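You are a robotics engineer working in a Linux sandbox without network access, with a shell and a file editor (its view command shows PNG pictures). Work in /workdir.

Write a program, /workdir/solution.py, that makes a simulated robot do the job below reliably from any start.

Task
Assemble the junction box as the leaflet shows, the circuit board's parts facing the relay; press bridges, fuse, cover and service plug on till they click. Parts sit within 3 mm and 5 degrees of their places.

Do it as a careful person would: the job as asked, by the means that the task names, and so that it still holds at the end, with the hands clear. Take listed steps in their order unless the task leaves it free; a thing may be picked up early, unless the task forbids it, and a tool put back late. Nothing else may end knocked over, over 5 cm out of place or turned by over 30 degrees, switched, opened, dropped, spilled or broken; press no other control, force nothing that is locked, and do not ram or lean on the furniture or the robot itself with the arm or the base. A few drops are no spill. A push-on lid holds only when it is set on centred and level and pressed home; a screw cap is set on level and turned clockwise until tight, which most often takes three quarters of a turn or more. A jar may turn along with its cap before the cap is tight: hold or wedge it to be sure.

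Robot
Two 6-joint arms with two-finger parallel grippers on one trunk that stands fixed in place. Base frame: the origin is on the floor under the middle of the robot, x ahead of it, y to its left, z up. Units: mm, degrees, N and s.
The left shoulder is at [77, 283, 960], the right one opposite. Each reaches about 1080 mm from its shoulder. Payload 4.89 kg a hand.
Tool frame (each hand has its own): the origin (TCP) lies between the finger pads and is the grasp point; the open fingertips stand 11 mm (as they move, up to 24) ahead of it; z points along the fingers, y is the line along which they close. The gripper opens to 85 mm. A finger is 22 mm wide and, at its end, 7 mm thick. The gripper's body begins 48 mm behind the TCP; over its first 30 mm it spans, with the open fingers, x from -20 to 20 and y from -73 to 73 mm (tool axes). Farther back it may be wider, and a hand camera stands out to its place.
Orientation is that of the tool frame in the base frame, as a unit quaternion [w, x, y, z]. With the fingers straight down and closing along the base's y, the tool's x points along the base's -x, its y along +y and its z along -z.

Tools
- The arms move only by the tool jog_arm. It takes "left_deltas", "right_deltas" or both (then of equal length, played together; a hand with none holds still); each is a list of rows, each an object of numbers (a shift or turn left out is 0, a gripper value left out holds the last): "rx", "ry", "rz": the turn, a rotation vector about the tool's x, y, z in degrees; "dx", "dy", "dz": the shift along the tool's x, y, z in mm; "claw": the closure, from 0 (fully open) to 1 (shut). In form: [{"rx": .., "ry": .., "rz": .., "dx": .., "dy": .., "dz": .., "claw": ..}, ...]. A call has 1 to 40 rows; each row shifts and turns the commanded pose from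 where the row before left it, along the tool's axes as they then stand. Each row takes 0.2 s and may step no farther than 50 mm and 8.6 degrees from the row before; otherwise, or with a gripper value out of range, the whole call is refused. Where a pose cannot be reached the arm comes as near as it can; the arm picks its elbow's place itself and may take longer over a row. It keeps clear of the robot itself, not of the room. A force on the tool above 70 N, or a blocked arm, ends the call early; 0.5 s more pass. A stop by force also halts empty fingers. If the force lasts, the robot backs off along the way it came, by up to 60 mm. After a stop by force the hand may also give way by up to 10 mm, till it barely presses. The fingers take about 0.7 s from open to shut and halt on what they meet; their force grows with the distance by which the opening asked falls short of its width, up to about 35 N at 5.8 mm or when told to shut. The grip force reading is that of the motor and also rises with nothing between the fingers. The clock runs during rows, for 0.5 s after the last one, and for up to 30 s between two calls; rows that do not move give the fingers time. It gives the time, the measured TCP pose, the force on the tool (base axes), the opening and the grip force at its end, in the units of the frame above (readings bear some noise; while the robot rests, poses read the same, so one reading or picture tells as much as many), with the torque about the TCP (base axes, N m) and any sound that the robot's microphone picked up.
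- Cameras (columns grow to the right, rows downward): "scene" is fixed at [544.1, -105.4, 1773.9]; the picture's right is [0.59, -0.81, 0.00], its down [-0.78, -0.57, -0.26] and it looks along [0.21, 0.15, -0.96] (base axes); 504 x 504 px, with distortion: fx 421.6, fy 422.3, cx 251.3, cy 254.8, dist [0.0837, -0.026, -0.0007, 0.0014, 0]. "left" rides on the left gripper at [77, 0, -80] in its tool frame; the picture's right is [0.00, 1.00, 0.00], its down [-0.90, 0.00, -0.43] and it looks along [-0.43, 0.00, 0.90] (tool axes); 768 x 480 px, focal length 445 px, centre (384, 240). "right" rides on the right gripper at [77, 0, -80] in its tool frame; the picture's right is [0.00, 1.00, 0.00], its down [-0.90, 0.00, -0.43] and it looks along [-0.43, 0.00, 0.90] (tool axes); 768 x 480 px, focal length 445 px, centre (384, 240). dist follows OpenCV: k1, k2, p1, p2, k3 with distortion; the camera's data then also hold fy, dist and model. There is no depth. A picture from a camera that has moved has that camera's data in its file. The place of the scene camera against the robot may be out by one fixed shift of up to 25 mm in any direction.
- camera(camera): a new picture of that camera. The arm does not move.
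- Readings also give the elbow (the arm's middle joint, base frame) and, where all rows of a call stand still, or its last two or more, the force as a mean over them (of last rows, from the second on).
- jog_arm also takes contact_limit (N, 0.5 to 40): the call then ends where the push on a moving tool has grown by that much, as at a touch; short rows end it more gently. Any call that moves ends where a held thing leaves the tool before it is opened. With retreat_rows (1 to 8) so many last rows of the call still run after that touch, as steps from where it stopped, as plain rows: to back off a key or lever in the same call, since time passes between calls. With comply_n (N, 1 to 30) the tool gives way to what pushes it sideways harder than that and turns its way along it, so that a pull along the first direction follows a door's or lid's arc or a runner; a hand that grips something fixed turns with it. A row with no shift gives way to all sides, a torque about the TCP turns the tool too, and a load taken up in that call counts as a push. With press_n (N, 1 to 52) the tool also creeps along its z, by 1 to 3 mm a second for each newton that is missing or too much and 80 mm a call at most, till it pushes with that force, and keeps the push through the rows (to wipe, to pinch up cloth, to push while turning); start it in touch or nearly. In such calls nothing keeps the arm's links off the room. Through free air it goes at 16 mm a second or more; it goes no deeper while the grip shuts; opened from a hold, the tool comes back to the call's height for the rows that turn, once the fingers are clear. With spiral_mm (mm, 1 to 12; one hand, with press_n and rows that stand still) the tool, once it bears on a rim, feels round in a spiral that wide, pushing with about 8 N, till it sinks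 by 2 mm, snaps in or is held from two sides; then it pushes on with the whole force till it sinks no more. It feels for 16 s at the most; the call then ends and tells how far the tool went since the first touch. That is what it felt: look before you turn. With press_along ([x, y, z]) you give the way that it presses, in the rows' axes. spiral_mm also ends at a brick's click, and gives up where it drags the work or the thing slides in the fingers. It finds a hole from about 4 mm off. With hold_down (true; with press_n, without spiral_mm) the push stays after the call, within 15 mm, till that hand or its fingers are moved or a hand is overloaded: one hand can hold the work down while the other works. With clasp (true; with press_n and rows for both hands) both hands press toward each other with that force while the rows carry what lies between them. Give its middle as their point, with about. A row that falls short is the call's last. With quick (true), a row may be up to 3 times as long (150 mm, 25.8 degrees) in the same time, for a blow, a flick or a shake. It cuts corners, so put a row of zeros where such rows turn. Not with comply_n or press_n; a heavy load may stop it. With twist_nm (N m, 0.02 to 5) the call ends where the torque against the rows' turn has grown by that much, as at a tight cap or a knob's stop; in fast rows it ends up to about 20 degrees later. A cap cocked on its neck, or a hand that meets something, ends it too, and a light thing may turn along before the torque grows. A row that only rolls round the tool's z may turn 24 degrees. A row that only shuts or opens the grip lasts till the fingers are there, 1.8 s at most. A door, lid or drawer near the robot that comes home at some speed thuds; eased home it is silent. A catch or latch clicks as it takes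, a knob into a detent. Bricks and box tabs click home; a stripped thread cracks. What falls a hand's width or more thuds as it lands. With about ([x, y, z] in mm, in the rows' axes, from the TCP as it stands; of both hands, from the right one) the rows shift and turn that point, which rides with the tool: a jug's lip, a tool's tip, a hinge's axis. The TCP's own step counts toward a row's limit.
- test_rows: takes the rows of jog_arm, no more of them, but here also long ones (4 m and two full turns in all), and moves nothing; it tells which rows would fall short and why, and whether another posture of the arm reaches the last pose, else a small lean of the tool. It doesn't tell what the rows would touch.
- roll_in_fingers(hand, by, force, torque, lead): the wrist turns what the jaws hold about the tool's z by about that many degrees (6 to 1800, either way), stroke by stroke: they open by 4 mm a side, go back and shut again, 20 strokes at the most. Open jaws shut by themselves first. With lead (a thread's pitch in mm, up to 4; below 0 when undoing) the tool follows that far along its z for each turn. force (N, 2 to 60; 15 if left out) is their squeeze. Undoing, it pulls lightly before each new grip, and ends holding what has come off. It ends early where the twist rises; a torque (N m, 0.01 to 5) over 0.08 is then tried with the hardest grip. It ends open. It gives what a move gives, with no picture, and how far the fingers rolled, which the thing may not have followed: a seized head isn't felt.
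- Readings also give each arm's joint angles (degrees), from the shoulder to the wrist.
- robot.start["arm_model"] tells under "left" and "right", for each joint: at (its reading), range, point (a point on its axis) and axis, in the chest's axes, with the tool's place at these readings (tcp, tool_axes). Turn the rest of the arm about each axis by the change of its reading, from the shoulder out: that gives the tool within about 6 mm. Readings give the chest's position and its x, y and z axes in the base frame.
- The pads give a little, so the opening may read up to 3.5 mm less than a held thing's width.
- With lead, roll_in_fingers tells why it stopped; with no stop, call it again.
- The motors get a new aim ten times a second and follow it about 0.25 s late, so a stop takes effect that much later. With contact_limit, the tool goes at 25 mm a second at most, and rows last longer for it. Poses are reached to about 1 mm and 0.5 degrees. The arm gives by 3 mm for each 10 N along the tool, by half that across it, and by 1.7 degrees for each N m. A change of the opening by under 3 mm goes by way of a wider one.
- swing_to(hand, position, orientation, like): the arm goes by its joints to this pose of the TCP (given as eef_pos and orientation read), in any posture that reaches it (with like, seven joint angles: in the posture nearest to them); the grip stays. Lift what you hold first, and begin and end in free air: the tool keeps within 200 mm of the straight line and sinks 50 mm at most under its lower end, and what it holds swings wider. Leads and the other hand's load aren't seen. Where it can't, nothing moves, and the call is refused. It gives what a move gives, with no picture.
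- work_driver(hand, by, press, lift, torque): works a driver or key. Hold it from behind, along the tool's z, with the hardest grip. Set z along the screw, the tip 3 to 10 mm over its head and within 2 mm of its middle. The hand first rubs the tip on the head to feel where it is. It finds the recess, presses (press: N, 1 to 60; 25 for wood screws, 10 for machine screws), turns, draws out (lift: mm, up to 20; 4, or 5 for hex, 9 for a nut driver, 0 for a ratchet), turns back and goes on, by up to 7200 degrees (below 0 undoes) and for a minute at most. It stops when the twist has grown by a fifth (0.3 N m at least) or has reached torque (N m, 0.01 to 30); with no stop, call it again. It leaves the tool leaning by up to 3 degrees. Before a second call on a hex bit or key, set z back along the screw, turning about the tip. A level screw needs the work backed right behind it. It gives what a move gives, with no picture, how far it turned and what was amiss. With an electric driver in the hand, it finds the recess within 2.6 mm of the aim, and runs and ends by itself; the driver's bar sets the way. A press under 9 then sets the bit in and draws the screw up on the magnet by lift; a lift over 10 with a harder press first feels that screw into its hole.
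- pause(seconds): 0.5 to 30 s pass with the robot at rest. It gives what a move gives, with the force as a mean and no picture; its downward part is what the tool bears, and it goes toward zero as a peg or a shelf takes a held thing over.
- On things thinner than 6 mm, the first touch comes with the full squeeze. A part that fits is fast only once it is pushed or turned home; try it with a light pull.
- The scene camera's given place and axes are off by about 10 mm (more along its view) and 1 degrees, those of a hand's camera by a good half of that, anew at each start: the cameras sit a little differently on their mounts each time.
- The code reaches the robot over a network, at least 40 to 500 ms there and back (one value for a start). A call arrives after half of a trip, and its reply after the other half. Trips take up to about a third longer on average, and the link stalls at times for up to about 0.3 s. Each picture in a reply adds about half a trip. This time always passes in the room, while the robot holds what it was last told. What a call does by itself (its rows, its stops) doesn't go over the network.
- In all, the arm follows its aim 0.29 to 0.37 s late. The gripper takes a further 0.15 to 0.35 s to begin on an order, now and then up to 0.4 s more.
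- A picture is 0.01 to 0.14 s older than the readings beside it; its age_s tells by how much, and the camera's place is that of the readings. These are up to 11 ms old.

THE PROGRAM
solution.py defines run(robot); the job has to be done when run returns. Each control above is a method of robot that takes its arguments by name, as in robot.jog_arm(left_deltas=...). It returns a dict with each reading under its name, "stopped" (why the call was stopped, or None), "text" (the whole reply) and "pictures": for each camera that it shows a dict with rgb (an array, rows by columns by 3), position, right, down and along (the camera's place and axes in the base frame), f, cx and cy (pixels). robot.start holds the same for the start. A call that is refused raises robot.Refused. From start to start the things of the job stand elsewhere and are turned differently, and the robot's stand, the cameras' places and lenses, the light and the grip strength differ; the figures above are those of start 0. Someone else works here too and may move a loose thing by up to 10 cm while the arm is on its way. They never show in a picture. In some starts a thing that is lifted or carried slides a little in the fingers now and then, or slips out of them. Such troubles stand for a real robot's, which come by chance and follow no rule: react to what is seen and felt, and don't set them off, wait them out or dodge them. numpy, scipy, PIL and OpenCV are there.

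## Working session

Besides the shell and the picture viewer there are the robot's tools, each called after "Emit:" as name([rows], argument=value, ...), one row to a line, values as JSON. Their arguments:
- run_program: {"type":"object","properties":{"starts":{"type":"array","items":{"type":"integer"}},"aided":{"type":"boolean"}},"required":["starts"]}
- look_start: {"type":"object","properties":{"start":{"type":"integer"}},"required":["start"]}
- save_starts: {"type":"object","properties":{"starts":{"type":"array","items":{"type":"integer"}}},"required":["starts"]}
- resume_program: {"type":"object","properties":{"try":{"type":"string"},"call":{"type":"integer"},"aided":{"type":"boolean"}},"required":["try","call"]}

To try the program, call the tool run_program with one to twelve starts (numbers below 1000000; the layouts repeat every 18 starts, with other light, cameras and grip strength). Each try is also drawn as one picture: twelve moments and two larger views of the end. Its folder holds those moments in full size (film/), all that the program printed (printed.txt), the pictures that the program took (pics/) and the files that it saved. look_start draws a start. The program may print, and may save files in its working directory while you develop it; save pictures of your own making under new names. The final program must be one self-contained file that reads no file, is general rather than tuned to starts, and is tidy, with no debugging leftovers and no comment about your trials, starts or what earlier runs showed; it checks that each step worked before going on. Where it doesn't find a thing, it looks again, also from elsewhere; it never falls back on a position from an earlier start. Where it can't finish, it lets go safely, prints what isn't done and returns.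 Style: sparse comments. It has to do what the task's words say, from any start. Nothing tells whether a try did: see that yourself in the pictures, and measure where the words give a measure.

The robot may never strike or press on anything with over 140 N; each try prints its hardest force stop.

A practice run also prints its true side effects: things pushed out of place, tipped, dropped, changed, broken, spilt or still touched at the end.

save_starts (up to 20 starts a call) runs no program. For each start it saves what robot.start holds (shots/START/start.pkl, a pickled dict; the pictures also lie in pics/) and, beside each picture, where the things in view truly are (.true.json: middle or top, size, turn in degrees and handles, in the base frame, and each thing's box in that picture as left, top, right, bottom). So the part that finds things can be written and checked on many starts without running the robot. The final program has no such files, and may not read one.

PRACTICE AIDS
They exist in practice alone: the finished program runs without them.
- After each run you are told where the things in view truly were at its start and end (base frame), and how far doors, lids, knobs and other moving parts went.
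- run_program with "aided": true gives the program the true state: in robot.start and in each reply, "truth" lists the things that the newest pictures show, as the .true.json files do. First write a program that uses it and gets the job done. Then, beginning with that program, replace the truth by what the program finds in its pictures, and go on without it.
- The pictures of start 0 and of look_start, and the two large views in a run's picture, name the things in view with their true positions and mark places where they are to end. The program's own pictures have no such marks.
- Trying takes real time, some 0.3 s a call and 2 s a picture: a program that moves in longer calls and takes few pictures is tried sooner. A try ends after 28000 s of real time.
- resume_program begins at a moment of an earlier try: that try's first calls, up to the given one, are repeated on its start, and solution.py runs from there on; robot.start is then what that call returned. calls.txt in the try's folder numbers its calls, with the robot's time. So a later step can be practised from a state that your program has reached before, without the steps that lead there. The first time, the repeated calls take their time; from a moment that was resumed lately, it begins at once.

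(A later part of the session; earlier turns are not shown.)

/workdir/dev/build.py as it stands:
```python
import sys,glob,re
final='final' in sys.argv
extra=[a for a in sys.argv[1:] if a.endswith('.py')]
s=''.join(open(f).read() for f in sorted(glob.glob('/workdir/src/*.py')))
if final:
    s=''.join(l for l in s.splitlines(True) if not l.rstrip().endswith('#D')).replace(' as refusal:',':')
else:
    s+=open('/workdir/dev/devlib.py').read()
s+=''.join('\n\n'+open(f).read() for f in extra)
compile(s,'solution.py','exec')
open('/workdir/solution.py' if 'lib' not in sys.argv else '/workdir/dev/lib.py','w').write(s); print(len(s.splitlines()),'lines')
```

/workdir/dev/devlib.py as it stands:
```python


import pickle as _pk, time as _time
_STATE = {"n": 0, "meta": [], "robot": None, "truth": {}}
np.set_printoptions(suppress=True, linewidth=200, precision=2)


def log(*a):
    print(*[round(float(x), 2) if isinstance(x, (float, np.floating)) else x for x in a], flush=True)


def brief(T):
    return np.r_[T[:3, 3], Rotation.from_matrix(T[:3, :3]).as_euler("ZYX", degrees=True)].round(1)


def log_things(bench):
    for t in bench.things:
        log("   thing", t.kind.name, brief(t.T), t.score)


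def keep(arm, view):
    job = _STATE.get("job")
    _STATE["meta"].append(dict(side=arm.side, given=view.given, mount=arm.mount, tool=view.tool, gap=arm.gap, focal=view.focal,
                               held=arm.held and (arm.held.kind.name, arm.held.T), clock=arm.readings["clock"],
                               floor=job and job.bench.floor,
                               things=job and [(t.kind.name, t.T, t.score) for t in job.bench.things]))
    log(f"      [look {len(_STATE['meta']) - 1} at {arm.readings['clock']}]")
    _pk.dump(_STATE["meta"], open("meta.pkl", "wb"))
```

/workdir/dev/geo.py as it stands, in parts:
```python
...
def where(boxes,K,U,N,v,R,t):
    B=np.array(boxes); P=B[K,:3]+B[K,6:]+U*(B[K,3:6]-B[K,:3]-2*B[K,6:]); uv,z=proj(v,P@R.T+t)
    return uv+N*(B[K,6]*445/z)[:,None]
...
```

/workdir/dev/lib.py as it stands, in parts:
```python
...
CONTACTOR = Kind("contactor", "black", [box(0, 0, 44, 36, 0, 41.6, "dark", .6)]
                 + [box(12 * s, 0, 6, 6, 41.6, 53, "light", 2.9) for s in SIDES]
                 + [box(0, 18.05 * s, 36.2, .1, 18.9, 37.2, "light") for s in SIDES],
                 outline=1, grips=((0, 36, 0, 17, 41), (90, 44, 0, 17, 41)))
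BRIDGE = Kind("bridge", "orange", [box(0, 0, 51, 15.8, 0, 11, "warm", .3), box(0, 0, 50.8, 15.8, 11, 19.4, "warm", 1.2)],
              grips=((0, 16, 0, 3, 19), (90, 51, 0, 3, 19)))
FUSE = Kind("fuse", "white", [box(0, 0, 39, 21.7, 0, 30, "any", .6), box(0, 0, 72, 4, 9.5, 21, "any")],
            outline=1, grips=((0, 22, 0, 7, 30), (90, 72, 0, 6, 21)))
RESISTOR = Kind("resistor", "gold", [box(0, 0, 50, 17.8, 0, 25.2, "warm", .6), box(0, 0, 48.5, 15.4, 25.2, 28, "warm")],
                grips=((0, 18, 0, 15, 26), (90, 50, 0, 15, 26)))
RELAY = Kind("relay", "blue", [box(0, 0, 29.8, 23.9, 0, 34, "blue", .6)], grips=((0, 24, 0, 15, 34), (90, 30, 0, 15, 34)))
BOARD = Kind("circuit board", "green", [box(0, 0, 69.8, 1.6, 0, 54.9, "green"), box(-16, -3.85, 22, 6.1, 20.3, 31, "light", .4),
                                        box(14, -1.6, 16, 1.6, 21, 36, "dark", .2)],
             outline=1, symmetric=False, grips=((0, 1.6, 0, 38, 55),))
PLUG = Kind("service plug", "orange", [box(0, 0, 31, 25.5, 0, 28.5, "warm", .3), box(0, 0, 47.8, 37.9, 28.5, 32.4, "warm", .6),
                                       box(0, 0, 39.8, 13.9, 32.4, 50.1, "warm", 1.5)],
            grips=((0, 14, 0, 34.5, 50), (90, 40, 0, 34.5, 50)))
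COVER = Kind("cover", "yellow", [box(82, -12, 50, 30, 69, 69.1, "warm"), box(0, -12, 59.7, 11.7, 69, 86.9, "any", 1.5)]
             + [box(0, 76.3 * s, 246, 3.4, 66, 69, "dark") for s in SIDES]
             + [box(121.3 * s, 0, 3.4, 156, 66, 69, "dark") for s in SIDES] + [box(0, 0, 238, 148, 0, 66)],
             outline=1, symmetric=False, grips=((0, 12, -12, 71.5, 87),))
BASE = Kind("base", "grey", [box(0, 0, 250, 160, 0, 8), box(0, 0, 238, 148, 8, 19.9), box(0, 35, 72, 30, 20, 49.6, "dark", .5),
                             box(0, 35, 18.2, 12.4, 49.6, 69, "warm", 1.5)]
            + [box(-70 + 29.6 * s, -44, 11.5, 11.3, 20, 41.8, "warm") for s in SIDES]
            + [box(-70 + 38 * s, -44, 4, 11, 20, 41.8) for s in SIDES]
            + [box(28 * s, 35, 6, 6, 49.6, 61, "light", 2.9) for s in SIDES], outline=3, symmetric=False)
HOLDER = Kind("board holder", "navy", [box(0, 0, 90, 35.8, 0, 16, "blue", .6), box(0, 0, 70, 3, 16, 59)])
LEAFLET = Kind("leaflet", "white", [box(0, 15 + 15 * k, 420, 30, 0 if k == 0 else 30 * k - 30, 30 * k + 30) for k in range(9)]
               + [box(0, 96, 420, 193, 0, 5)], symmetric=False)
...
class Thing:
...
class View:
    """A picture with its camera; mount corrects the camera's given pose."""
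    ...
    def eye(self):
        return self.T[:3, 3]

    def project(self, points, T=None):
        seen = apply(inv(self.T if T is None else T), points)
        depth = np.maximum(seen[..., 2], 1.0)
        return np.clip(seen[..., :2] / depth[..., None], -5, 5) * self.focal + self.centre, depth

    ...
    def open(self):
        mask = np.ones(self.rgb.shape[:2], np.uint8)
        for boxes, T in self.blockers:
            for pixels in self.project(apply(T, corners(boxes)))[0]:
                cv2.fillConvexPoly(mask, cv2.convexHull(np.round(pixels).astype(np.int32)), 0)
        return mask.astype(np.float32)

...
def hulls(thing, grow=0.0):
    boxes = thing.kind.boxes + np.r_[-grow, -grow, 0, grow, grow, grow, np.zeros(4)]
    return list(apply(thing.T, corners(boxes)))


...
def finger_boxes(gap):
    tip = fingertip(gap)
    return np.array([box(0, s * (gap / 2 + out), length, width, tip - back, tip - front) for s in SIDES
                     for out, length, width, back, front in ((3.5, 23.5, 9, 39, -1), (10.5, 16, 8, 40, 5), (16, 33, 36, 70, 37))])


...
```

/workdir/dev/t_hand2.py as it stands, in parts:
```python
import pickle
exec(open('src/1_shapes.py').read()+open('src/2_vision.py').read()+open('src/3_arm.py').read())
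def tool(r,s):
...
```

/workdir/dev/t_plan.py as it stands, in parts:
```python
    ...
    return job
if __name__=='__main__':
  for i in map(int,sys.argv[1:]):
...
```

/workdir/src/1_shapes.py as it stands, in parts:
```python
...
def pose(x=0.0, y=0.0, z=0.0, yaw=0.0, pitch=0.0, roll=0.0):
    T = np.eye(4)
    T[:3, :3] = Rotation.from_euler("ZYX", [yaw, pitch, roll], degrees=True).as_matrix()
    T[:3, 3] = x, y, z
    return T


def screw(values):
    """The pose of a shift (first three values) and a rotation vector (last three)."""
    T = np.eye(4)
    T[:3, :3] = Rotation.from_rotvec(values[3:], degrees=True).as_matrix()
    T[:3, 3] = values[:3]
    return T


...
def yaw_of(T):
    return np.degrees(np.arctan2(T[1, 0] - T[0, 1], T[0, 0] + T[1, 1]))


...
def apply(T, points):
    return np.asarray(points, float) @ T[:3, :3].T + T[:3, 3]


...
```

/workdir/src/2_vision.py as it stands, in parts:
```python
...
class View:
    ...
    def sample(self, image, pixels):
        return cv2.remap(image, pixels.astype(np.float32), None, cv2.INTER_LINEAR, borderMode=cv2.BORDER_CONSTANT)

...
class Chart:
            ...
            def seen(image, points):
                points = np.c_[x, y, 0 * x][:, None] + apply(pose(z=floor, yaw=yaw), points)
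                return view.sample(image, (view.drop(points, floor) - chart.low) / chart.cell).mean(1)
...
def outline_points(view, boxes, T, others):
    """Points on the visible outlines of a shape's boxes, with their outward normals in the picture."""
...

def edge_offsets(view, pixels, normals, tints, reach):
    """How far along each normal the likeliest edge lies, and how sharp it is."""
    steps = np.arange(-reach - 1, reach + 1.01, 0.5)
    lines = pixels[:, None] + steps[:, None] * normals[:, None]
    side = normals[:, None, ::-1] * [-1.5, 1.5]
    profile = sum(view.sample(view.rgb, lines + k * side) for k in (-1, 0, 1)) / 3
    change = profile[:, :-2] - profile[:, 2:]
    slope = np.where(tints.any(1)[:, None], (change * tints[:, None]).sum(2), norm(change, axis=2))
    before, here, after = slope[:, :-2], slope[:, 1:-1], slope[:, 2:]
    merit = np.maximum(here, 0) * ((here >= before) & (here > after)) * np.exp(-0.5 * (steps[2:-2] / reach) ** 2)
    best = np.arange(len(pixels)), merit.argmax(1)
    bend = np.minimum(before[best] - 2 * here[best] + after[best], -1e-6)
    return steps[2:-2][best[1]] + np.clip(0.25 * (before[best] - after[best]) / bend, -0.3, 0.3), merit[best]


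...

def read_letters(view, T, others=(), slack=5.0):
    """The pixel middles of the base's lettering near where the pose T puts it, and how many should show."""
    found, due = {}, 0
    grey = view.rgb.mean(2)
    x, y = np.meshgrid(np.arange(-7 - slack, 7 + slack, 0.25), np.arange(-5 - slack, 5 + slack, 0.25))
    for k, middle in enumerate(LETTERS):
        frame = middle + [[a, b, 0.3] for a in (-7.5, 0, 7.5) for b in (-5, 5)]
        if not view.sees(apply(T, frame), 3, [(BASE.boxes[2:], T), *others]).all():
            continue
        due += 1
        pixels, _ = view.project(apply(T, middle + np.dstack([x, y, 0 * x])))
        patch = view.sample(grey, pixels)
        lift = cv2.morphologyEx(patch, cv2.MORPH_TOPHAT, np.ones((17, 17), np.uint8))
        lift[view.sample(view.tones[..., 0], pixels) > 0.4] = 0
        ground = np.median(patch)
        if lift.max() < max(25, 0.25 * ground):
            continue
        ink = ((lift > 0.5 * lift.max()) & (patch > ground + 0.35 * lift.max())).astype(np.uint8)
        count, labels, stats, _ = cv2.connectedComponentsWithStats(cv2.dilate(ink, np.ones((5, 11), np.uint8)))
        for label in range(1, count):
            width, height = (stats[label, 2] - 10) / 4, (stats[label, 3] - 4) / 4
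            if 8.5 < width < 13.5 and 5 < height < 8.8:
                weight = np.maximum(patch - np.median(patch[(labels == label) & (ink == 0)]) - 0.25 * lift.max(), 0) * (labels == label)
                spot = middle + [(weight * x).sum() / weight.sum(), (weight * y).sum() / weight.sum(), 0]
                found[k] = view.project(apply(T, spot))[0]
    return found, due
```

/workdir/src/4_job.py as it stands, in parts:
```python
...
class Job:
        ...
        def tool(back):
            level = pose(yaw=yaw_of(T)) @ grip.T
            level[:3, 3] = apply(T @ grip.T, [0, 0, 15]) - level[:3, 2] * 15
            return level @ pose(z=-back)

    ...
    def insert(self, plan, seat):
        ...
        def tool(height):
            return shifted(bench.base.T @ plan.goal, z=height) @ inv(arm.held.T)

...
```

View /workdir/runs/012_start17/film.png

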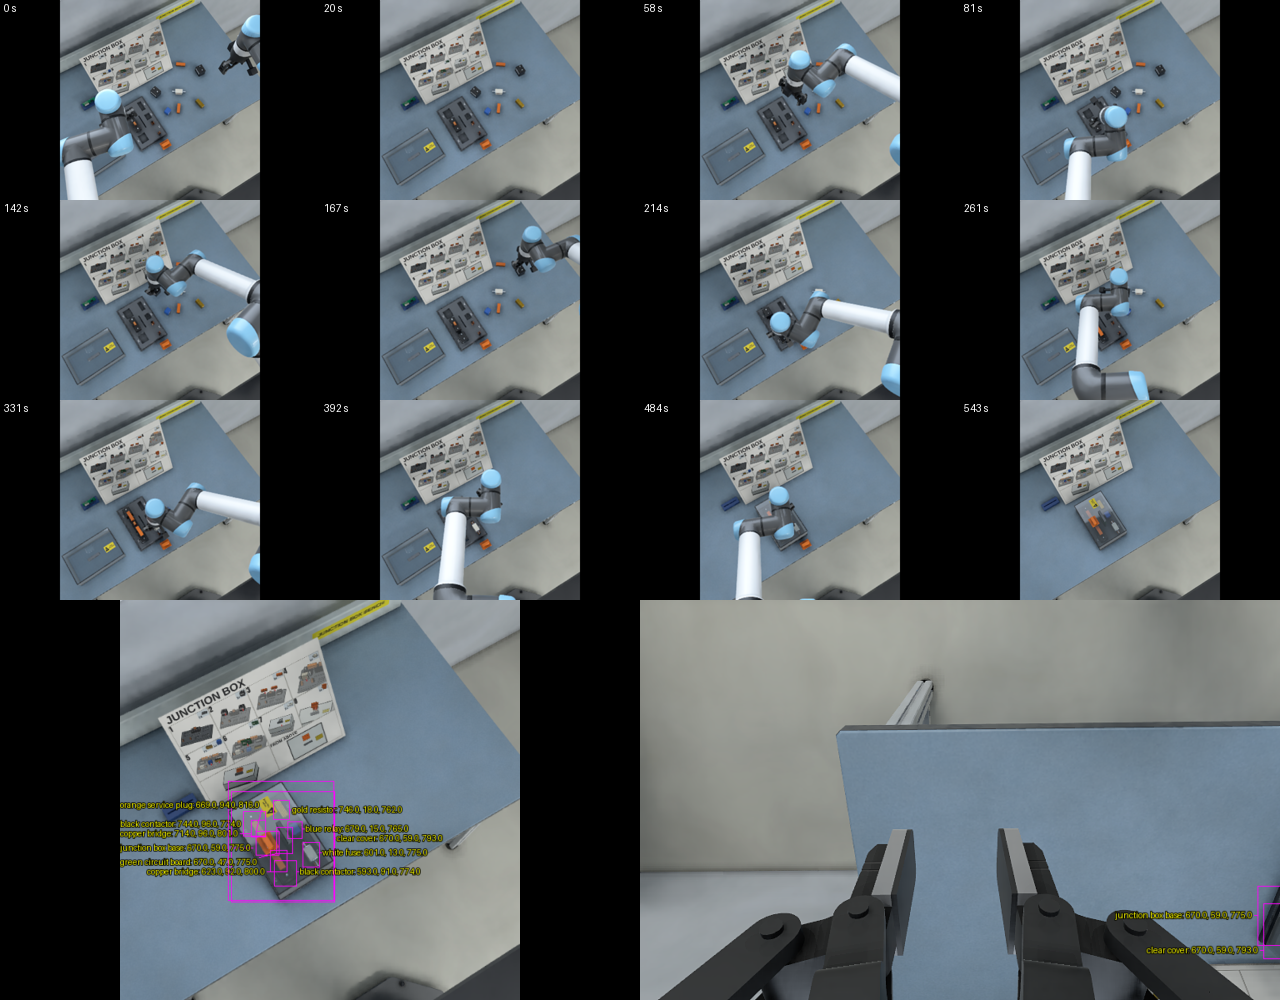

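```bash
cd /workdir; cat > dev/show.py <<'E'
"""show.py RUN [o] idx... : montage of looks (o = overlay model)"""
import sys,glob,pickle,os
sys.path.insert(0,os.path.dirname(__file__))
from lib import *
KINDS={k.name:k for k in (CONTACTOR,BRIDGE,FUSE,RESISTOR,RELAY,BOARD,PLUG,COVER,BASE,HOLDER,LEAFLET)}
_c={}
def load(run,k):
    d=glob.glob(f'/workdir/runs/{int(run):03d}_*')[0]
    if d not in _c: _c[d]=(pickle.load(open(d+'/meta.pkl','rb')),[f for f in sorted(glob.glob(d+'/pics/*.png'),key=lambda f:int(os.path.basename(f).split('_')[0])) if not os.path.basename(f).startswith('000')])
    meta,files=_c[d]; m=meta[k]; G=m['given']
    pic=dict(rgb=cv2.imread(files[k+len(files)-len(meta)])[:,:,::-1],right=G[:3,0],down=G[:3,1],along=G[:3,2],position=G[:3,3],f=m['focal'],cx=384,cy=240)
    mount=m['mount']
    if (mount==np.eye(4)).all(): mount=next((x['mount'] for x in meta if x['side']==m['side'] and (x['mount']!=np.eye(4)).any()),mount)
    v=View(pic,mount); v.tool=m['tool']; v.gap=m['gap']; v.blockers=[(finger_boxes(m['gap']),v.tool)]; v.meta=m
    v.things=[Thing(KINDS[n],T,s) for n,T,s in m['things'] or []]; v.held=m['held'] and Thing(KINDS[m['held'][0]],m['held'][1])
    return v
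def draw(v,things,S=1,gamma=1):
    im=cv2.resize((255*(v.rgb/255)**gamma).astype(np.uint8)[:,:,::-1].copy(),None,fx=S,fy=S,interpolation=cv2.INTER_CUBIC)
    for t,c in things:
        for h in hulls(t):
            px,d=v.project(h)
            if d.min()>15: cv2.polylines(im,[cv2.convexHull((((px+.5)*S-.5)*16).round().astype(np.int32))],True,c,1,cv2.LINE_AA,4)
    return im
def montage(ims,cols,out='/workdir/tmp/a.png'):
    ims=ims+[ims[0]*0]*(-len(ims)%cols)
    cv2.imwrite(out,np.vstack([np.hstack(ims[i:i+cols]) for i in range(0,len(ims),cols)]))
if __name__=='__main__':
    o='o' in sys.argv; z='z' in sys.argv; ims=[]; run=sys.argv[1]
    for a in sys.argv[2:]:
        if a in 'oz': continue
        if ':' in a: run,a=a.split(':')
        v=load(run,int(a)); th=[(t,(0,255,0)) for t in v.things]+([(Thing(v.held.kind,v.tool@v.held.T),(255,0,255))] if v.held else [])
        im=draw(v,th if o else [],2 if z else 1,.8)
        if z: im=im[300:960,384:1152].copy()
        cv2.putText(im,f'{run}:{a}',(5,22),0,.7,(0,0,255),2); ims.append(im)
    montage(ims,2 if len(ims)<=6 else 3)
E
python3 dev/build.py lib; grep -n "look\|^[a-z]" runs/012_start17/printed.txt | awk -F: '{printf "%s ", $2}' | sed 's/\[look //g; s/ at [0-9.]*\]//g; s/  */ /g; s/\[[^]]*\]//g'; python3 dev/show.py 12 84 85 86 91 92 93
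```

```text
1208 lines
 0 1 2 3 4 5 6 7 8 9 10 11 12 13 14 15 16 17 18 calibration 11 54  rms 0.35 contactor K1 right grip 0 direct  19 20 21 22 23 24 25 contactor K2 right grip 0 direct  26 27 28 29 30 31 32 bridge at K1 right grip 8 direct  33 34 35 36 37 38 39 bridge at K2 left grip 25 staged  40 41 42 43 bridge at K2 left grip 0 direct  44 45 46 47 48 49 50 fuse right grip 0 direct  51 52 53 54 55 56 57 resistor right grip 0 direct  58 59 60 61 62 63 64 relay left grip 0 direct  65 66 67 68 69 70 71 72 circuit board left grip 0 direct  73 74 75 76 77 78 79 cover left grip 0 direct  80 81 82 83 84 85 86 service plug left grip 0 direct  87 88 89 90 91 92 93 
```

View /workdir/tmp/a.png

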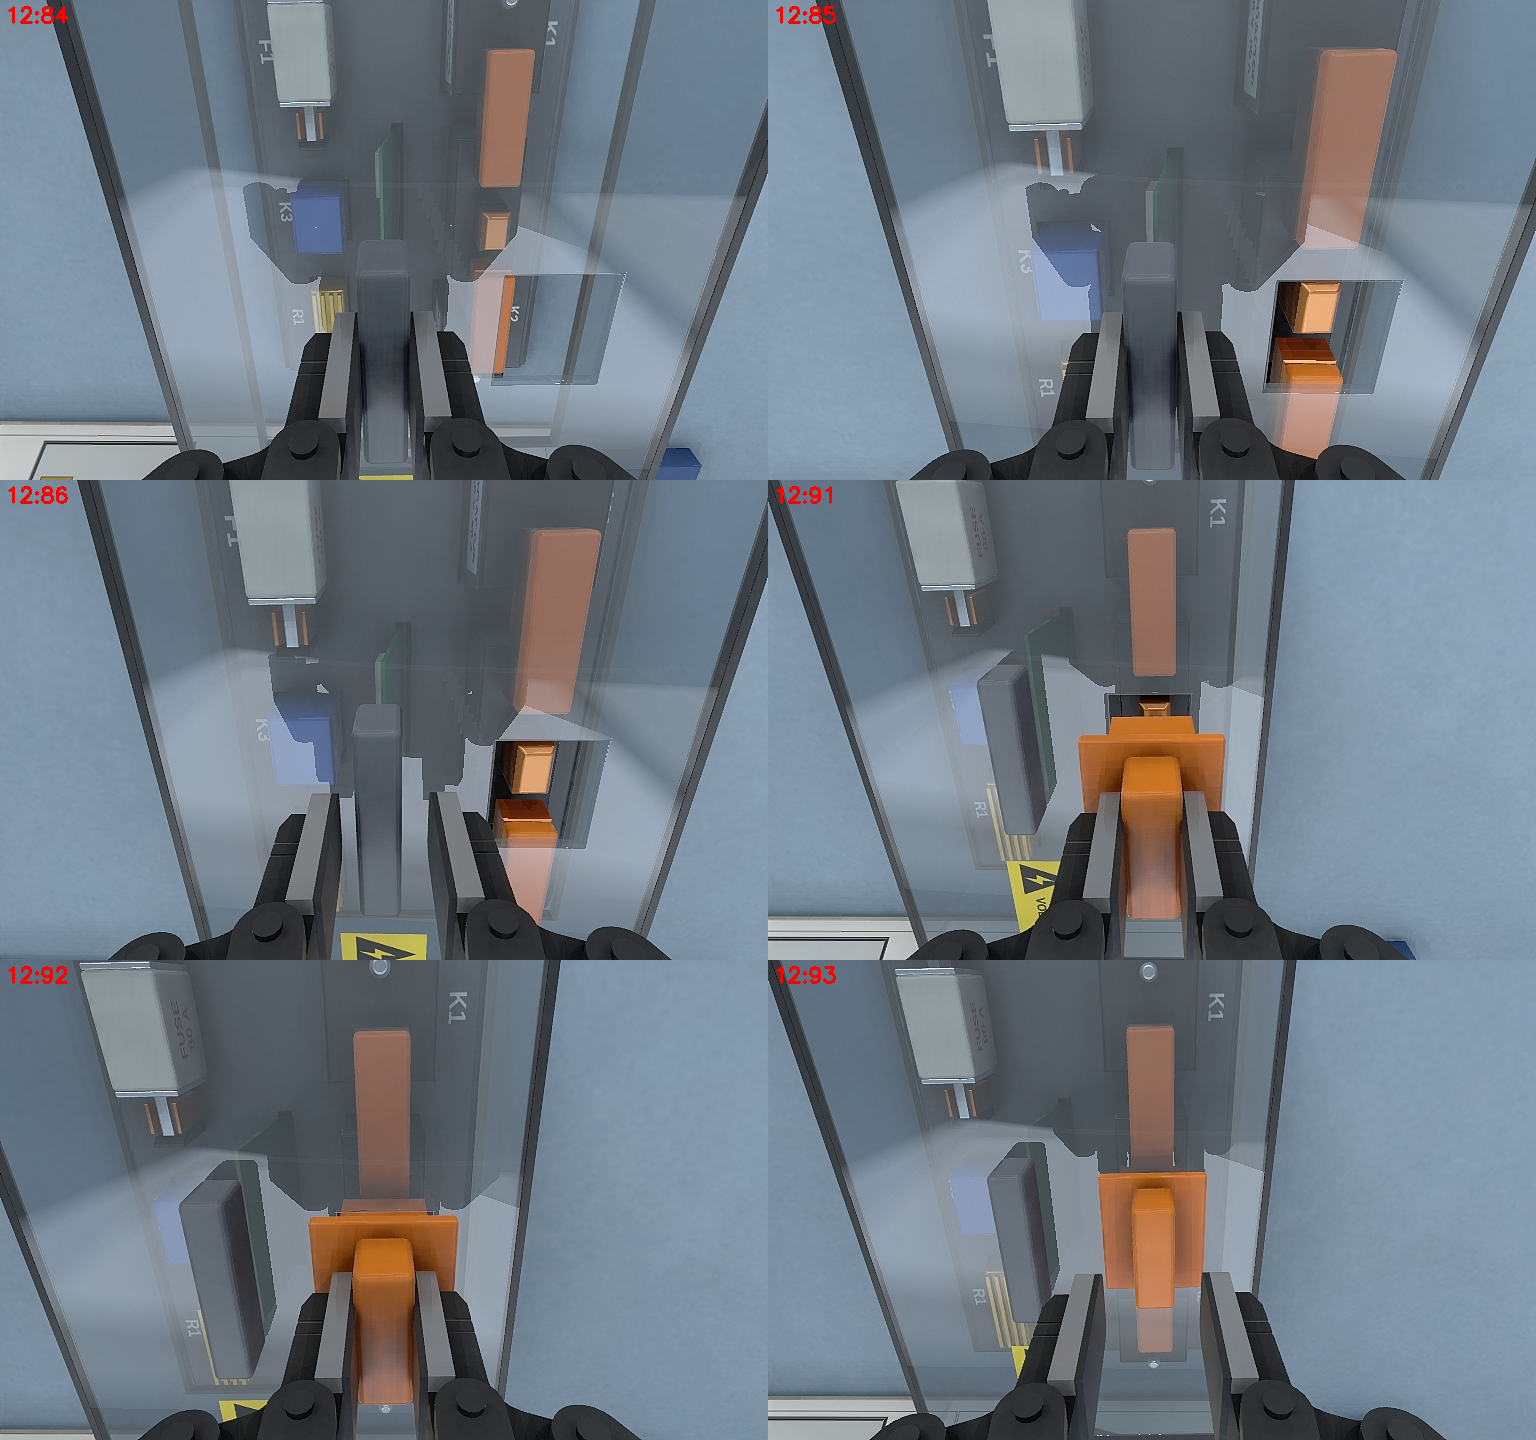

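```bash
cd /workdir; python3 dev/show.py 12 o z 41 42 44 45 46 48
```

```text
(no output)
```

View /workdir/tmp/a.png

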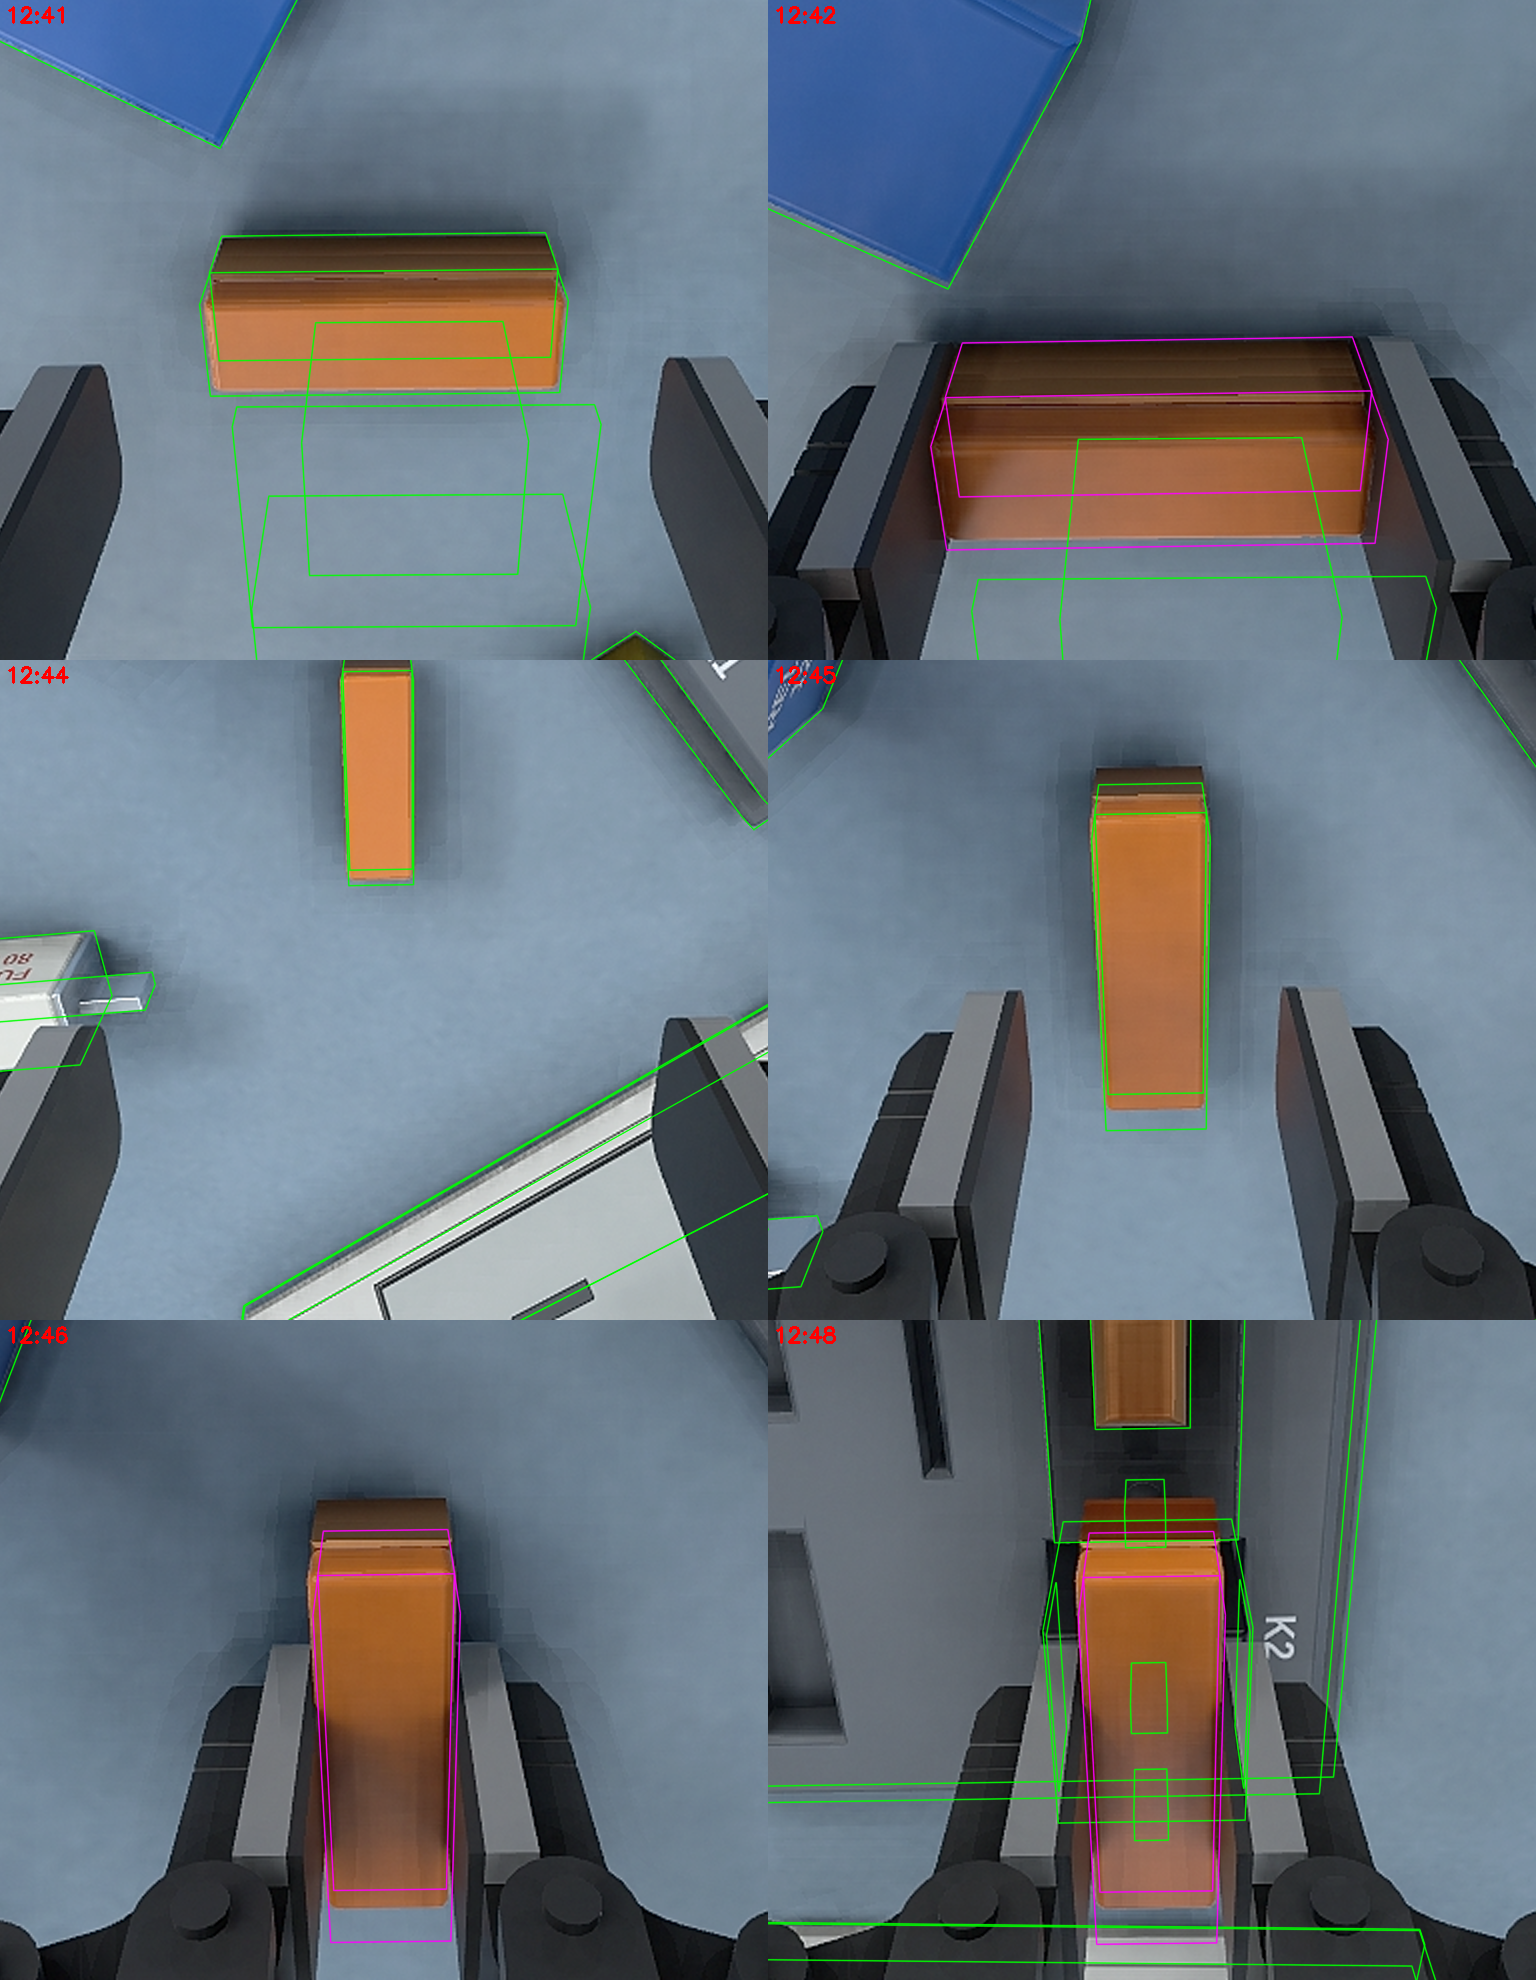

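```bash
cd /workdir
python3 - <<'E'
s=open('src/2_vision.py').read()
a=s.index("def edge_offsets("); b=s.index("def read_letters(")
s=s[:a]+'''def edge_strengths(view, pixels, normals, tints, reach):
    """Steps along each normal, and how strongly the colour changes there as the box's tint asks."""
    steps = np.arange(-reach - 3, reach + 3.01, 0.5)
    lines = pixels[:, None] + steps[:, None] * normals[:, None]
    side = normals[:, None, ::-1] * [-1.5, 1.5]
    profile = sum(view.sample(view.rgb, lines + k * side) for k in (-1, 0, 1)) / 3
    change = profile[:, 4:-6] - profile[:, 6:-4]
    strength = np.where(tints.any(1)[:, None], (change * tints[:, None]).sum(2), norm(change, axis=2))

    # At the edge of a coloured box the hue changes too, which it does not between its faces.
    hues = tints - tints.mean(1, keepdims=True)
    hue = (np.log(profile + 6) * hues[:, None]).sum(2)
    turn = np.clip((hue[:, :-10] - hue[:, 10:]) / 0.2, 0.15, 1)
    return steps[5:-5], np.maximum(strength, 0) * np.where(norm(hues, axis=1, keepdims=True) > 0.1, turn, 1)


def nearest_edges(steps, strength):
    before, here, after = strength[:, :-2], strength[:, 1:-1], strength[:, 2:]
    merit = here * ((here >= before) & (here > after)) * np.exp(-0.5 * (steps[1:-1] / steps[-2]) ** 2)
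    best = np.arange(len(strength)), merit.argmax(1)
    bend = np.minimum(before[best] - 2 * here[best] + after[best], -1e-6)
    return steps[1:-1][best[1]] + np.clip(0.25 * (before[best] - after[best]) / bend, -0.3, 0.3), merit[best]


def fit(views, kind, T, frame, freedom, others=(), search=2.0):
    """Moves a pose about frame's axes (freedom: likely shifts and turns) till its outlines lie on edges.

    It first searches that many times as far as is likely. Gives the pose and the share of the outline found."""
    freedom = np.array(freedom, float)
    basis = np.eye(6)[freedom > 0] * freedom[freedom > 0, None]
    inner = inv(frame) @ T
    x = np.zeros(len(basis))

    def placed(x):
        return frame @ screw(x @ basis) @ inner

    def across(view, points, normals, owners, T):
        pixels, depth = view.project(apply(T, points))
        return pixels + normals * (owners[:, 6] * view.focal / depth)[:, None]

    def edges(span, reach):
        T, nudged = placed(x), [placed(x + 0.01 * step) for step in np.eye(len(x))]
        found = []
        for view in views:
            outline = outline_points(view, kind.boxes, T, others)
            if len(outline[1]):
                pixels = across(view, *outline, T)
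                slopes = np.stack([((across(view, *outline, N) - pixels) * outline[1]).sum(1) / 0.01 for N in nudged], 1)
                found.append((view, pixels, outline[1], outline[2][:, 7:], slopes))
        if sum(len(sight[1]) for sight in found) < 12:
            return None
        slopes = np.vstack([sight[4] for sight in found])
        reach = min(reach + int(span * abs(slopes).sum(1).max()), 60)
        profiles = [edge_strengths(*sight[:4], reach) for sight in found]
        return slopes, profiles[0][0], np.vstack([profile[1] for profile in profiles])

    for span in (search, search / 4) if search else ():
        if not (seen := edges(span, 2)):
            return T, 0.0
        slopes, steps, strength = seen
        tries = np.array(list(product(np.linspace(-span, span, int(6000 ** (1 / len(x))) // 2 * 2 + 1), repeat=len(x))))
        coarse = np.median(abs(slopes).sum(1)) * (tries[1, -1] - tries[0, -1])
        evidence = cv2.dilate(np.clip((strength - 2) / 8, 0, 1).astype(np.float32), np.ones((1, 2 * int(coarse / 2 + 1) + 1), np.uint8))
        evidence = cv2.GaussianBlur(evidence, (9, 1), 1.5)
        columns = np.clip(np.round(2 * (tries @ slopes.T - steps[0])).astype(int), 0, len(steps) - 1)
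        scores = evidence[np.arange(len(slopes)), columns].mean(1) - 0.004 * ((x + tries) ** 2).sum(1)
        x = x + tries[scores.argmax()]

    share = 0.0
    for reach in (3, 2, 2):
        if not (seen := edges(0, reach)):
            return T, 0.0
        slopes, (offsets, merit) = seen[0], nearest_edges(*seen[1:])
        sharp = np.clip((merit - 2) / 8, 0, 1)
        step = np.zeros(len(x))
        for scale in (reach, reach / 2, reach / 3, reach / 4, reach / 4):
            weights = sharp / (1 + ((offsets - slopes @ step) / scale) ** 2)
            step = np.linalg.solve((slopes.T * weights) @ slopes + 2 * np.eye(len(x)), (slopes.T * weights) @ offsets - 2 * x)
        x = x + step
        share = float(np.mean((abs(offsets - slopes @ step) < 1.1) & (sharp > 0.3)))
    return placed(x), share


'''+s[b:]
open('src/2_vision.py','w').write(s)
E
python3 dev/build.py lib
cat > dev/t_fit.py <<'E'
from show import *
import time
rng=np.random.default_rng(0)
for k,kind in ((19,CONTACTOR),(26,CONTACTOR),(33,BRIDGE),(40,BRIDGE),(44,BRIDGE),(51,FUSE),(58,RESISTOR),(65,RELAY),(80,COVER),(87,PLUG)):
    vs=[load(12,k),load(12,k+1)]; t=min((t for t in vs[1].things if t.kind is kind),key=lambda t:norm(t.T[:2,3]-vs[1].tool[:2,3]))
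    for v in vs:
        R=[]; t0=time.time()
        for n in range(8):
            T0=t.T@pose(*rng.uniform(-4,4,2),0,rng.uniform(-3,3)); T,sh=fit([v],kind,T0,T0,[3,3,0,0,0,3]); d=inv(t.T)@T; R.append([*d[:2,3],yaw_of(d),sh])
        R=np.array(R); print(k,kind.name,np.median(R,0),np.ptp(R,axis=0),round((time.time()-t0)/8,2))
E
OMP_NUM_THREADS=1 python3 dev/t_fit.py
```

```text
1235 lines
19 contactor [-0.01  0.    0.03  1.  ] [0.14 0.04 0.41 0.  ] 0.03
19 contactor [ 0.33  0.16 -0.05  0.7 ] [0.04 0.08 0.34 0.09] 0.04
26 contactor [-0.   -0.   -0.02  1.  ] [0.06 0.06 0.39 0.  ] 0.03
26 contactor [0.34 0.31 0.2  0.75] [0.04 0.07 0.32 0.08] 0.04
33 bridge [-0.02  0.   -0.01  1.  ] [0.14 0.01 0.18 0.  ] 0.02
33 bridge [-0.16  0.25  0.    0.9 ] [0.02 0.   0.05 0.  ] 0.04
40 bridge [-0.    0.01  0.03  1.  ] [0.08 0.02 0.15 0.  ] 0.03
40 bridge [-0.13  0.09 -0.3   1.  ] [0.02 0.04 0.36 0.02] 0.05
44 bridge [2.97 0.01 0.05 1.  ] [0.11 0.01 0.09 0.  ] 0.03
44 bridge [2.85 0.11 0.1  0.9 ] [0.03 0.   0.03 0.  ] 0.04
51 fuse [-1.36  0.17 -0.08  1.  ] [0.09 0.01 0.07 0.  ] 0.04
51 fuse [-1.39  0.15  0.01  1.  ] [0.02 0.01 0.05 0.01] 0.05
58 resistor [ 0.05 -0.01 -0.02  0.73] [0.78 0.01 0.22 0.05] 0.03
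58 resistor [ 0.51 -0.15  0.31  0.89] [0.06 0.02 0.09 0.  ] 0.04
65 relay [-0.   -0.    0.07  1.  ] [0.02 0.03 0.36 0.04] 0.03
65 relay [0.02 0.13 0.12 0.8 ] [0.09 0.05 0.33 0.05] 0.04
80 cover [-0.58 -0.31  0.21  0.87] [0.02 0.01 0.01 0.01] 0.12
80 cover [-0.49 -0.87  0.26  0.98] [0.04 0.   0.   0.  ] 0.1
87 service plug [0.   0.   0.02 1.  ] [0.02 0.01 0.09 0.  ] 0.04
87 service plug [ 0.4   0.34 -0.08  1.  ] [0.02 0.01 0.09 0.  ] 0.05
```

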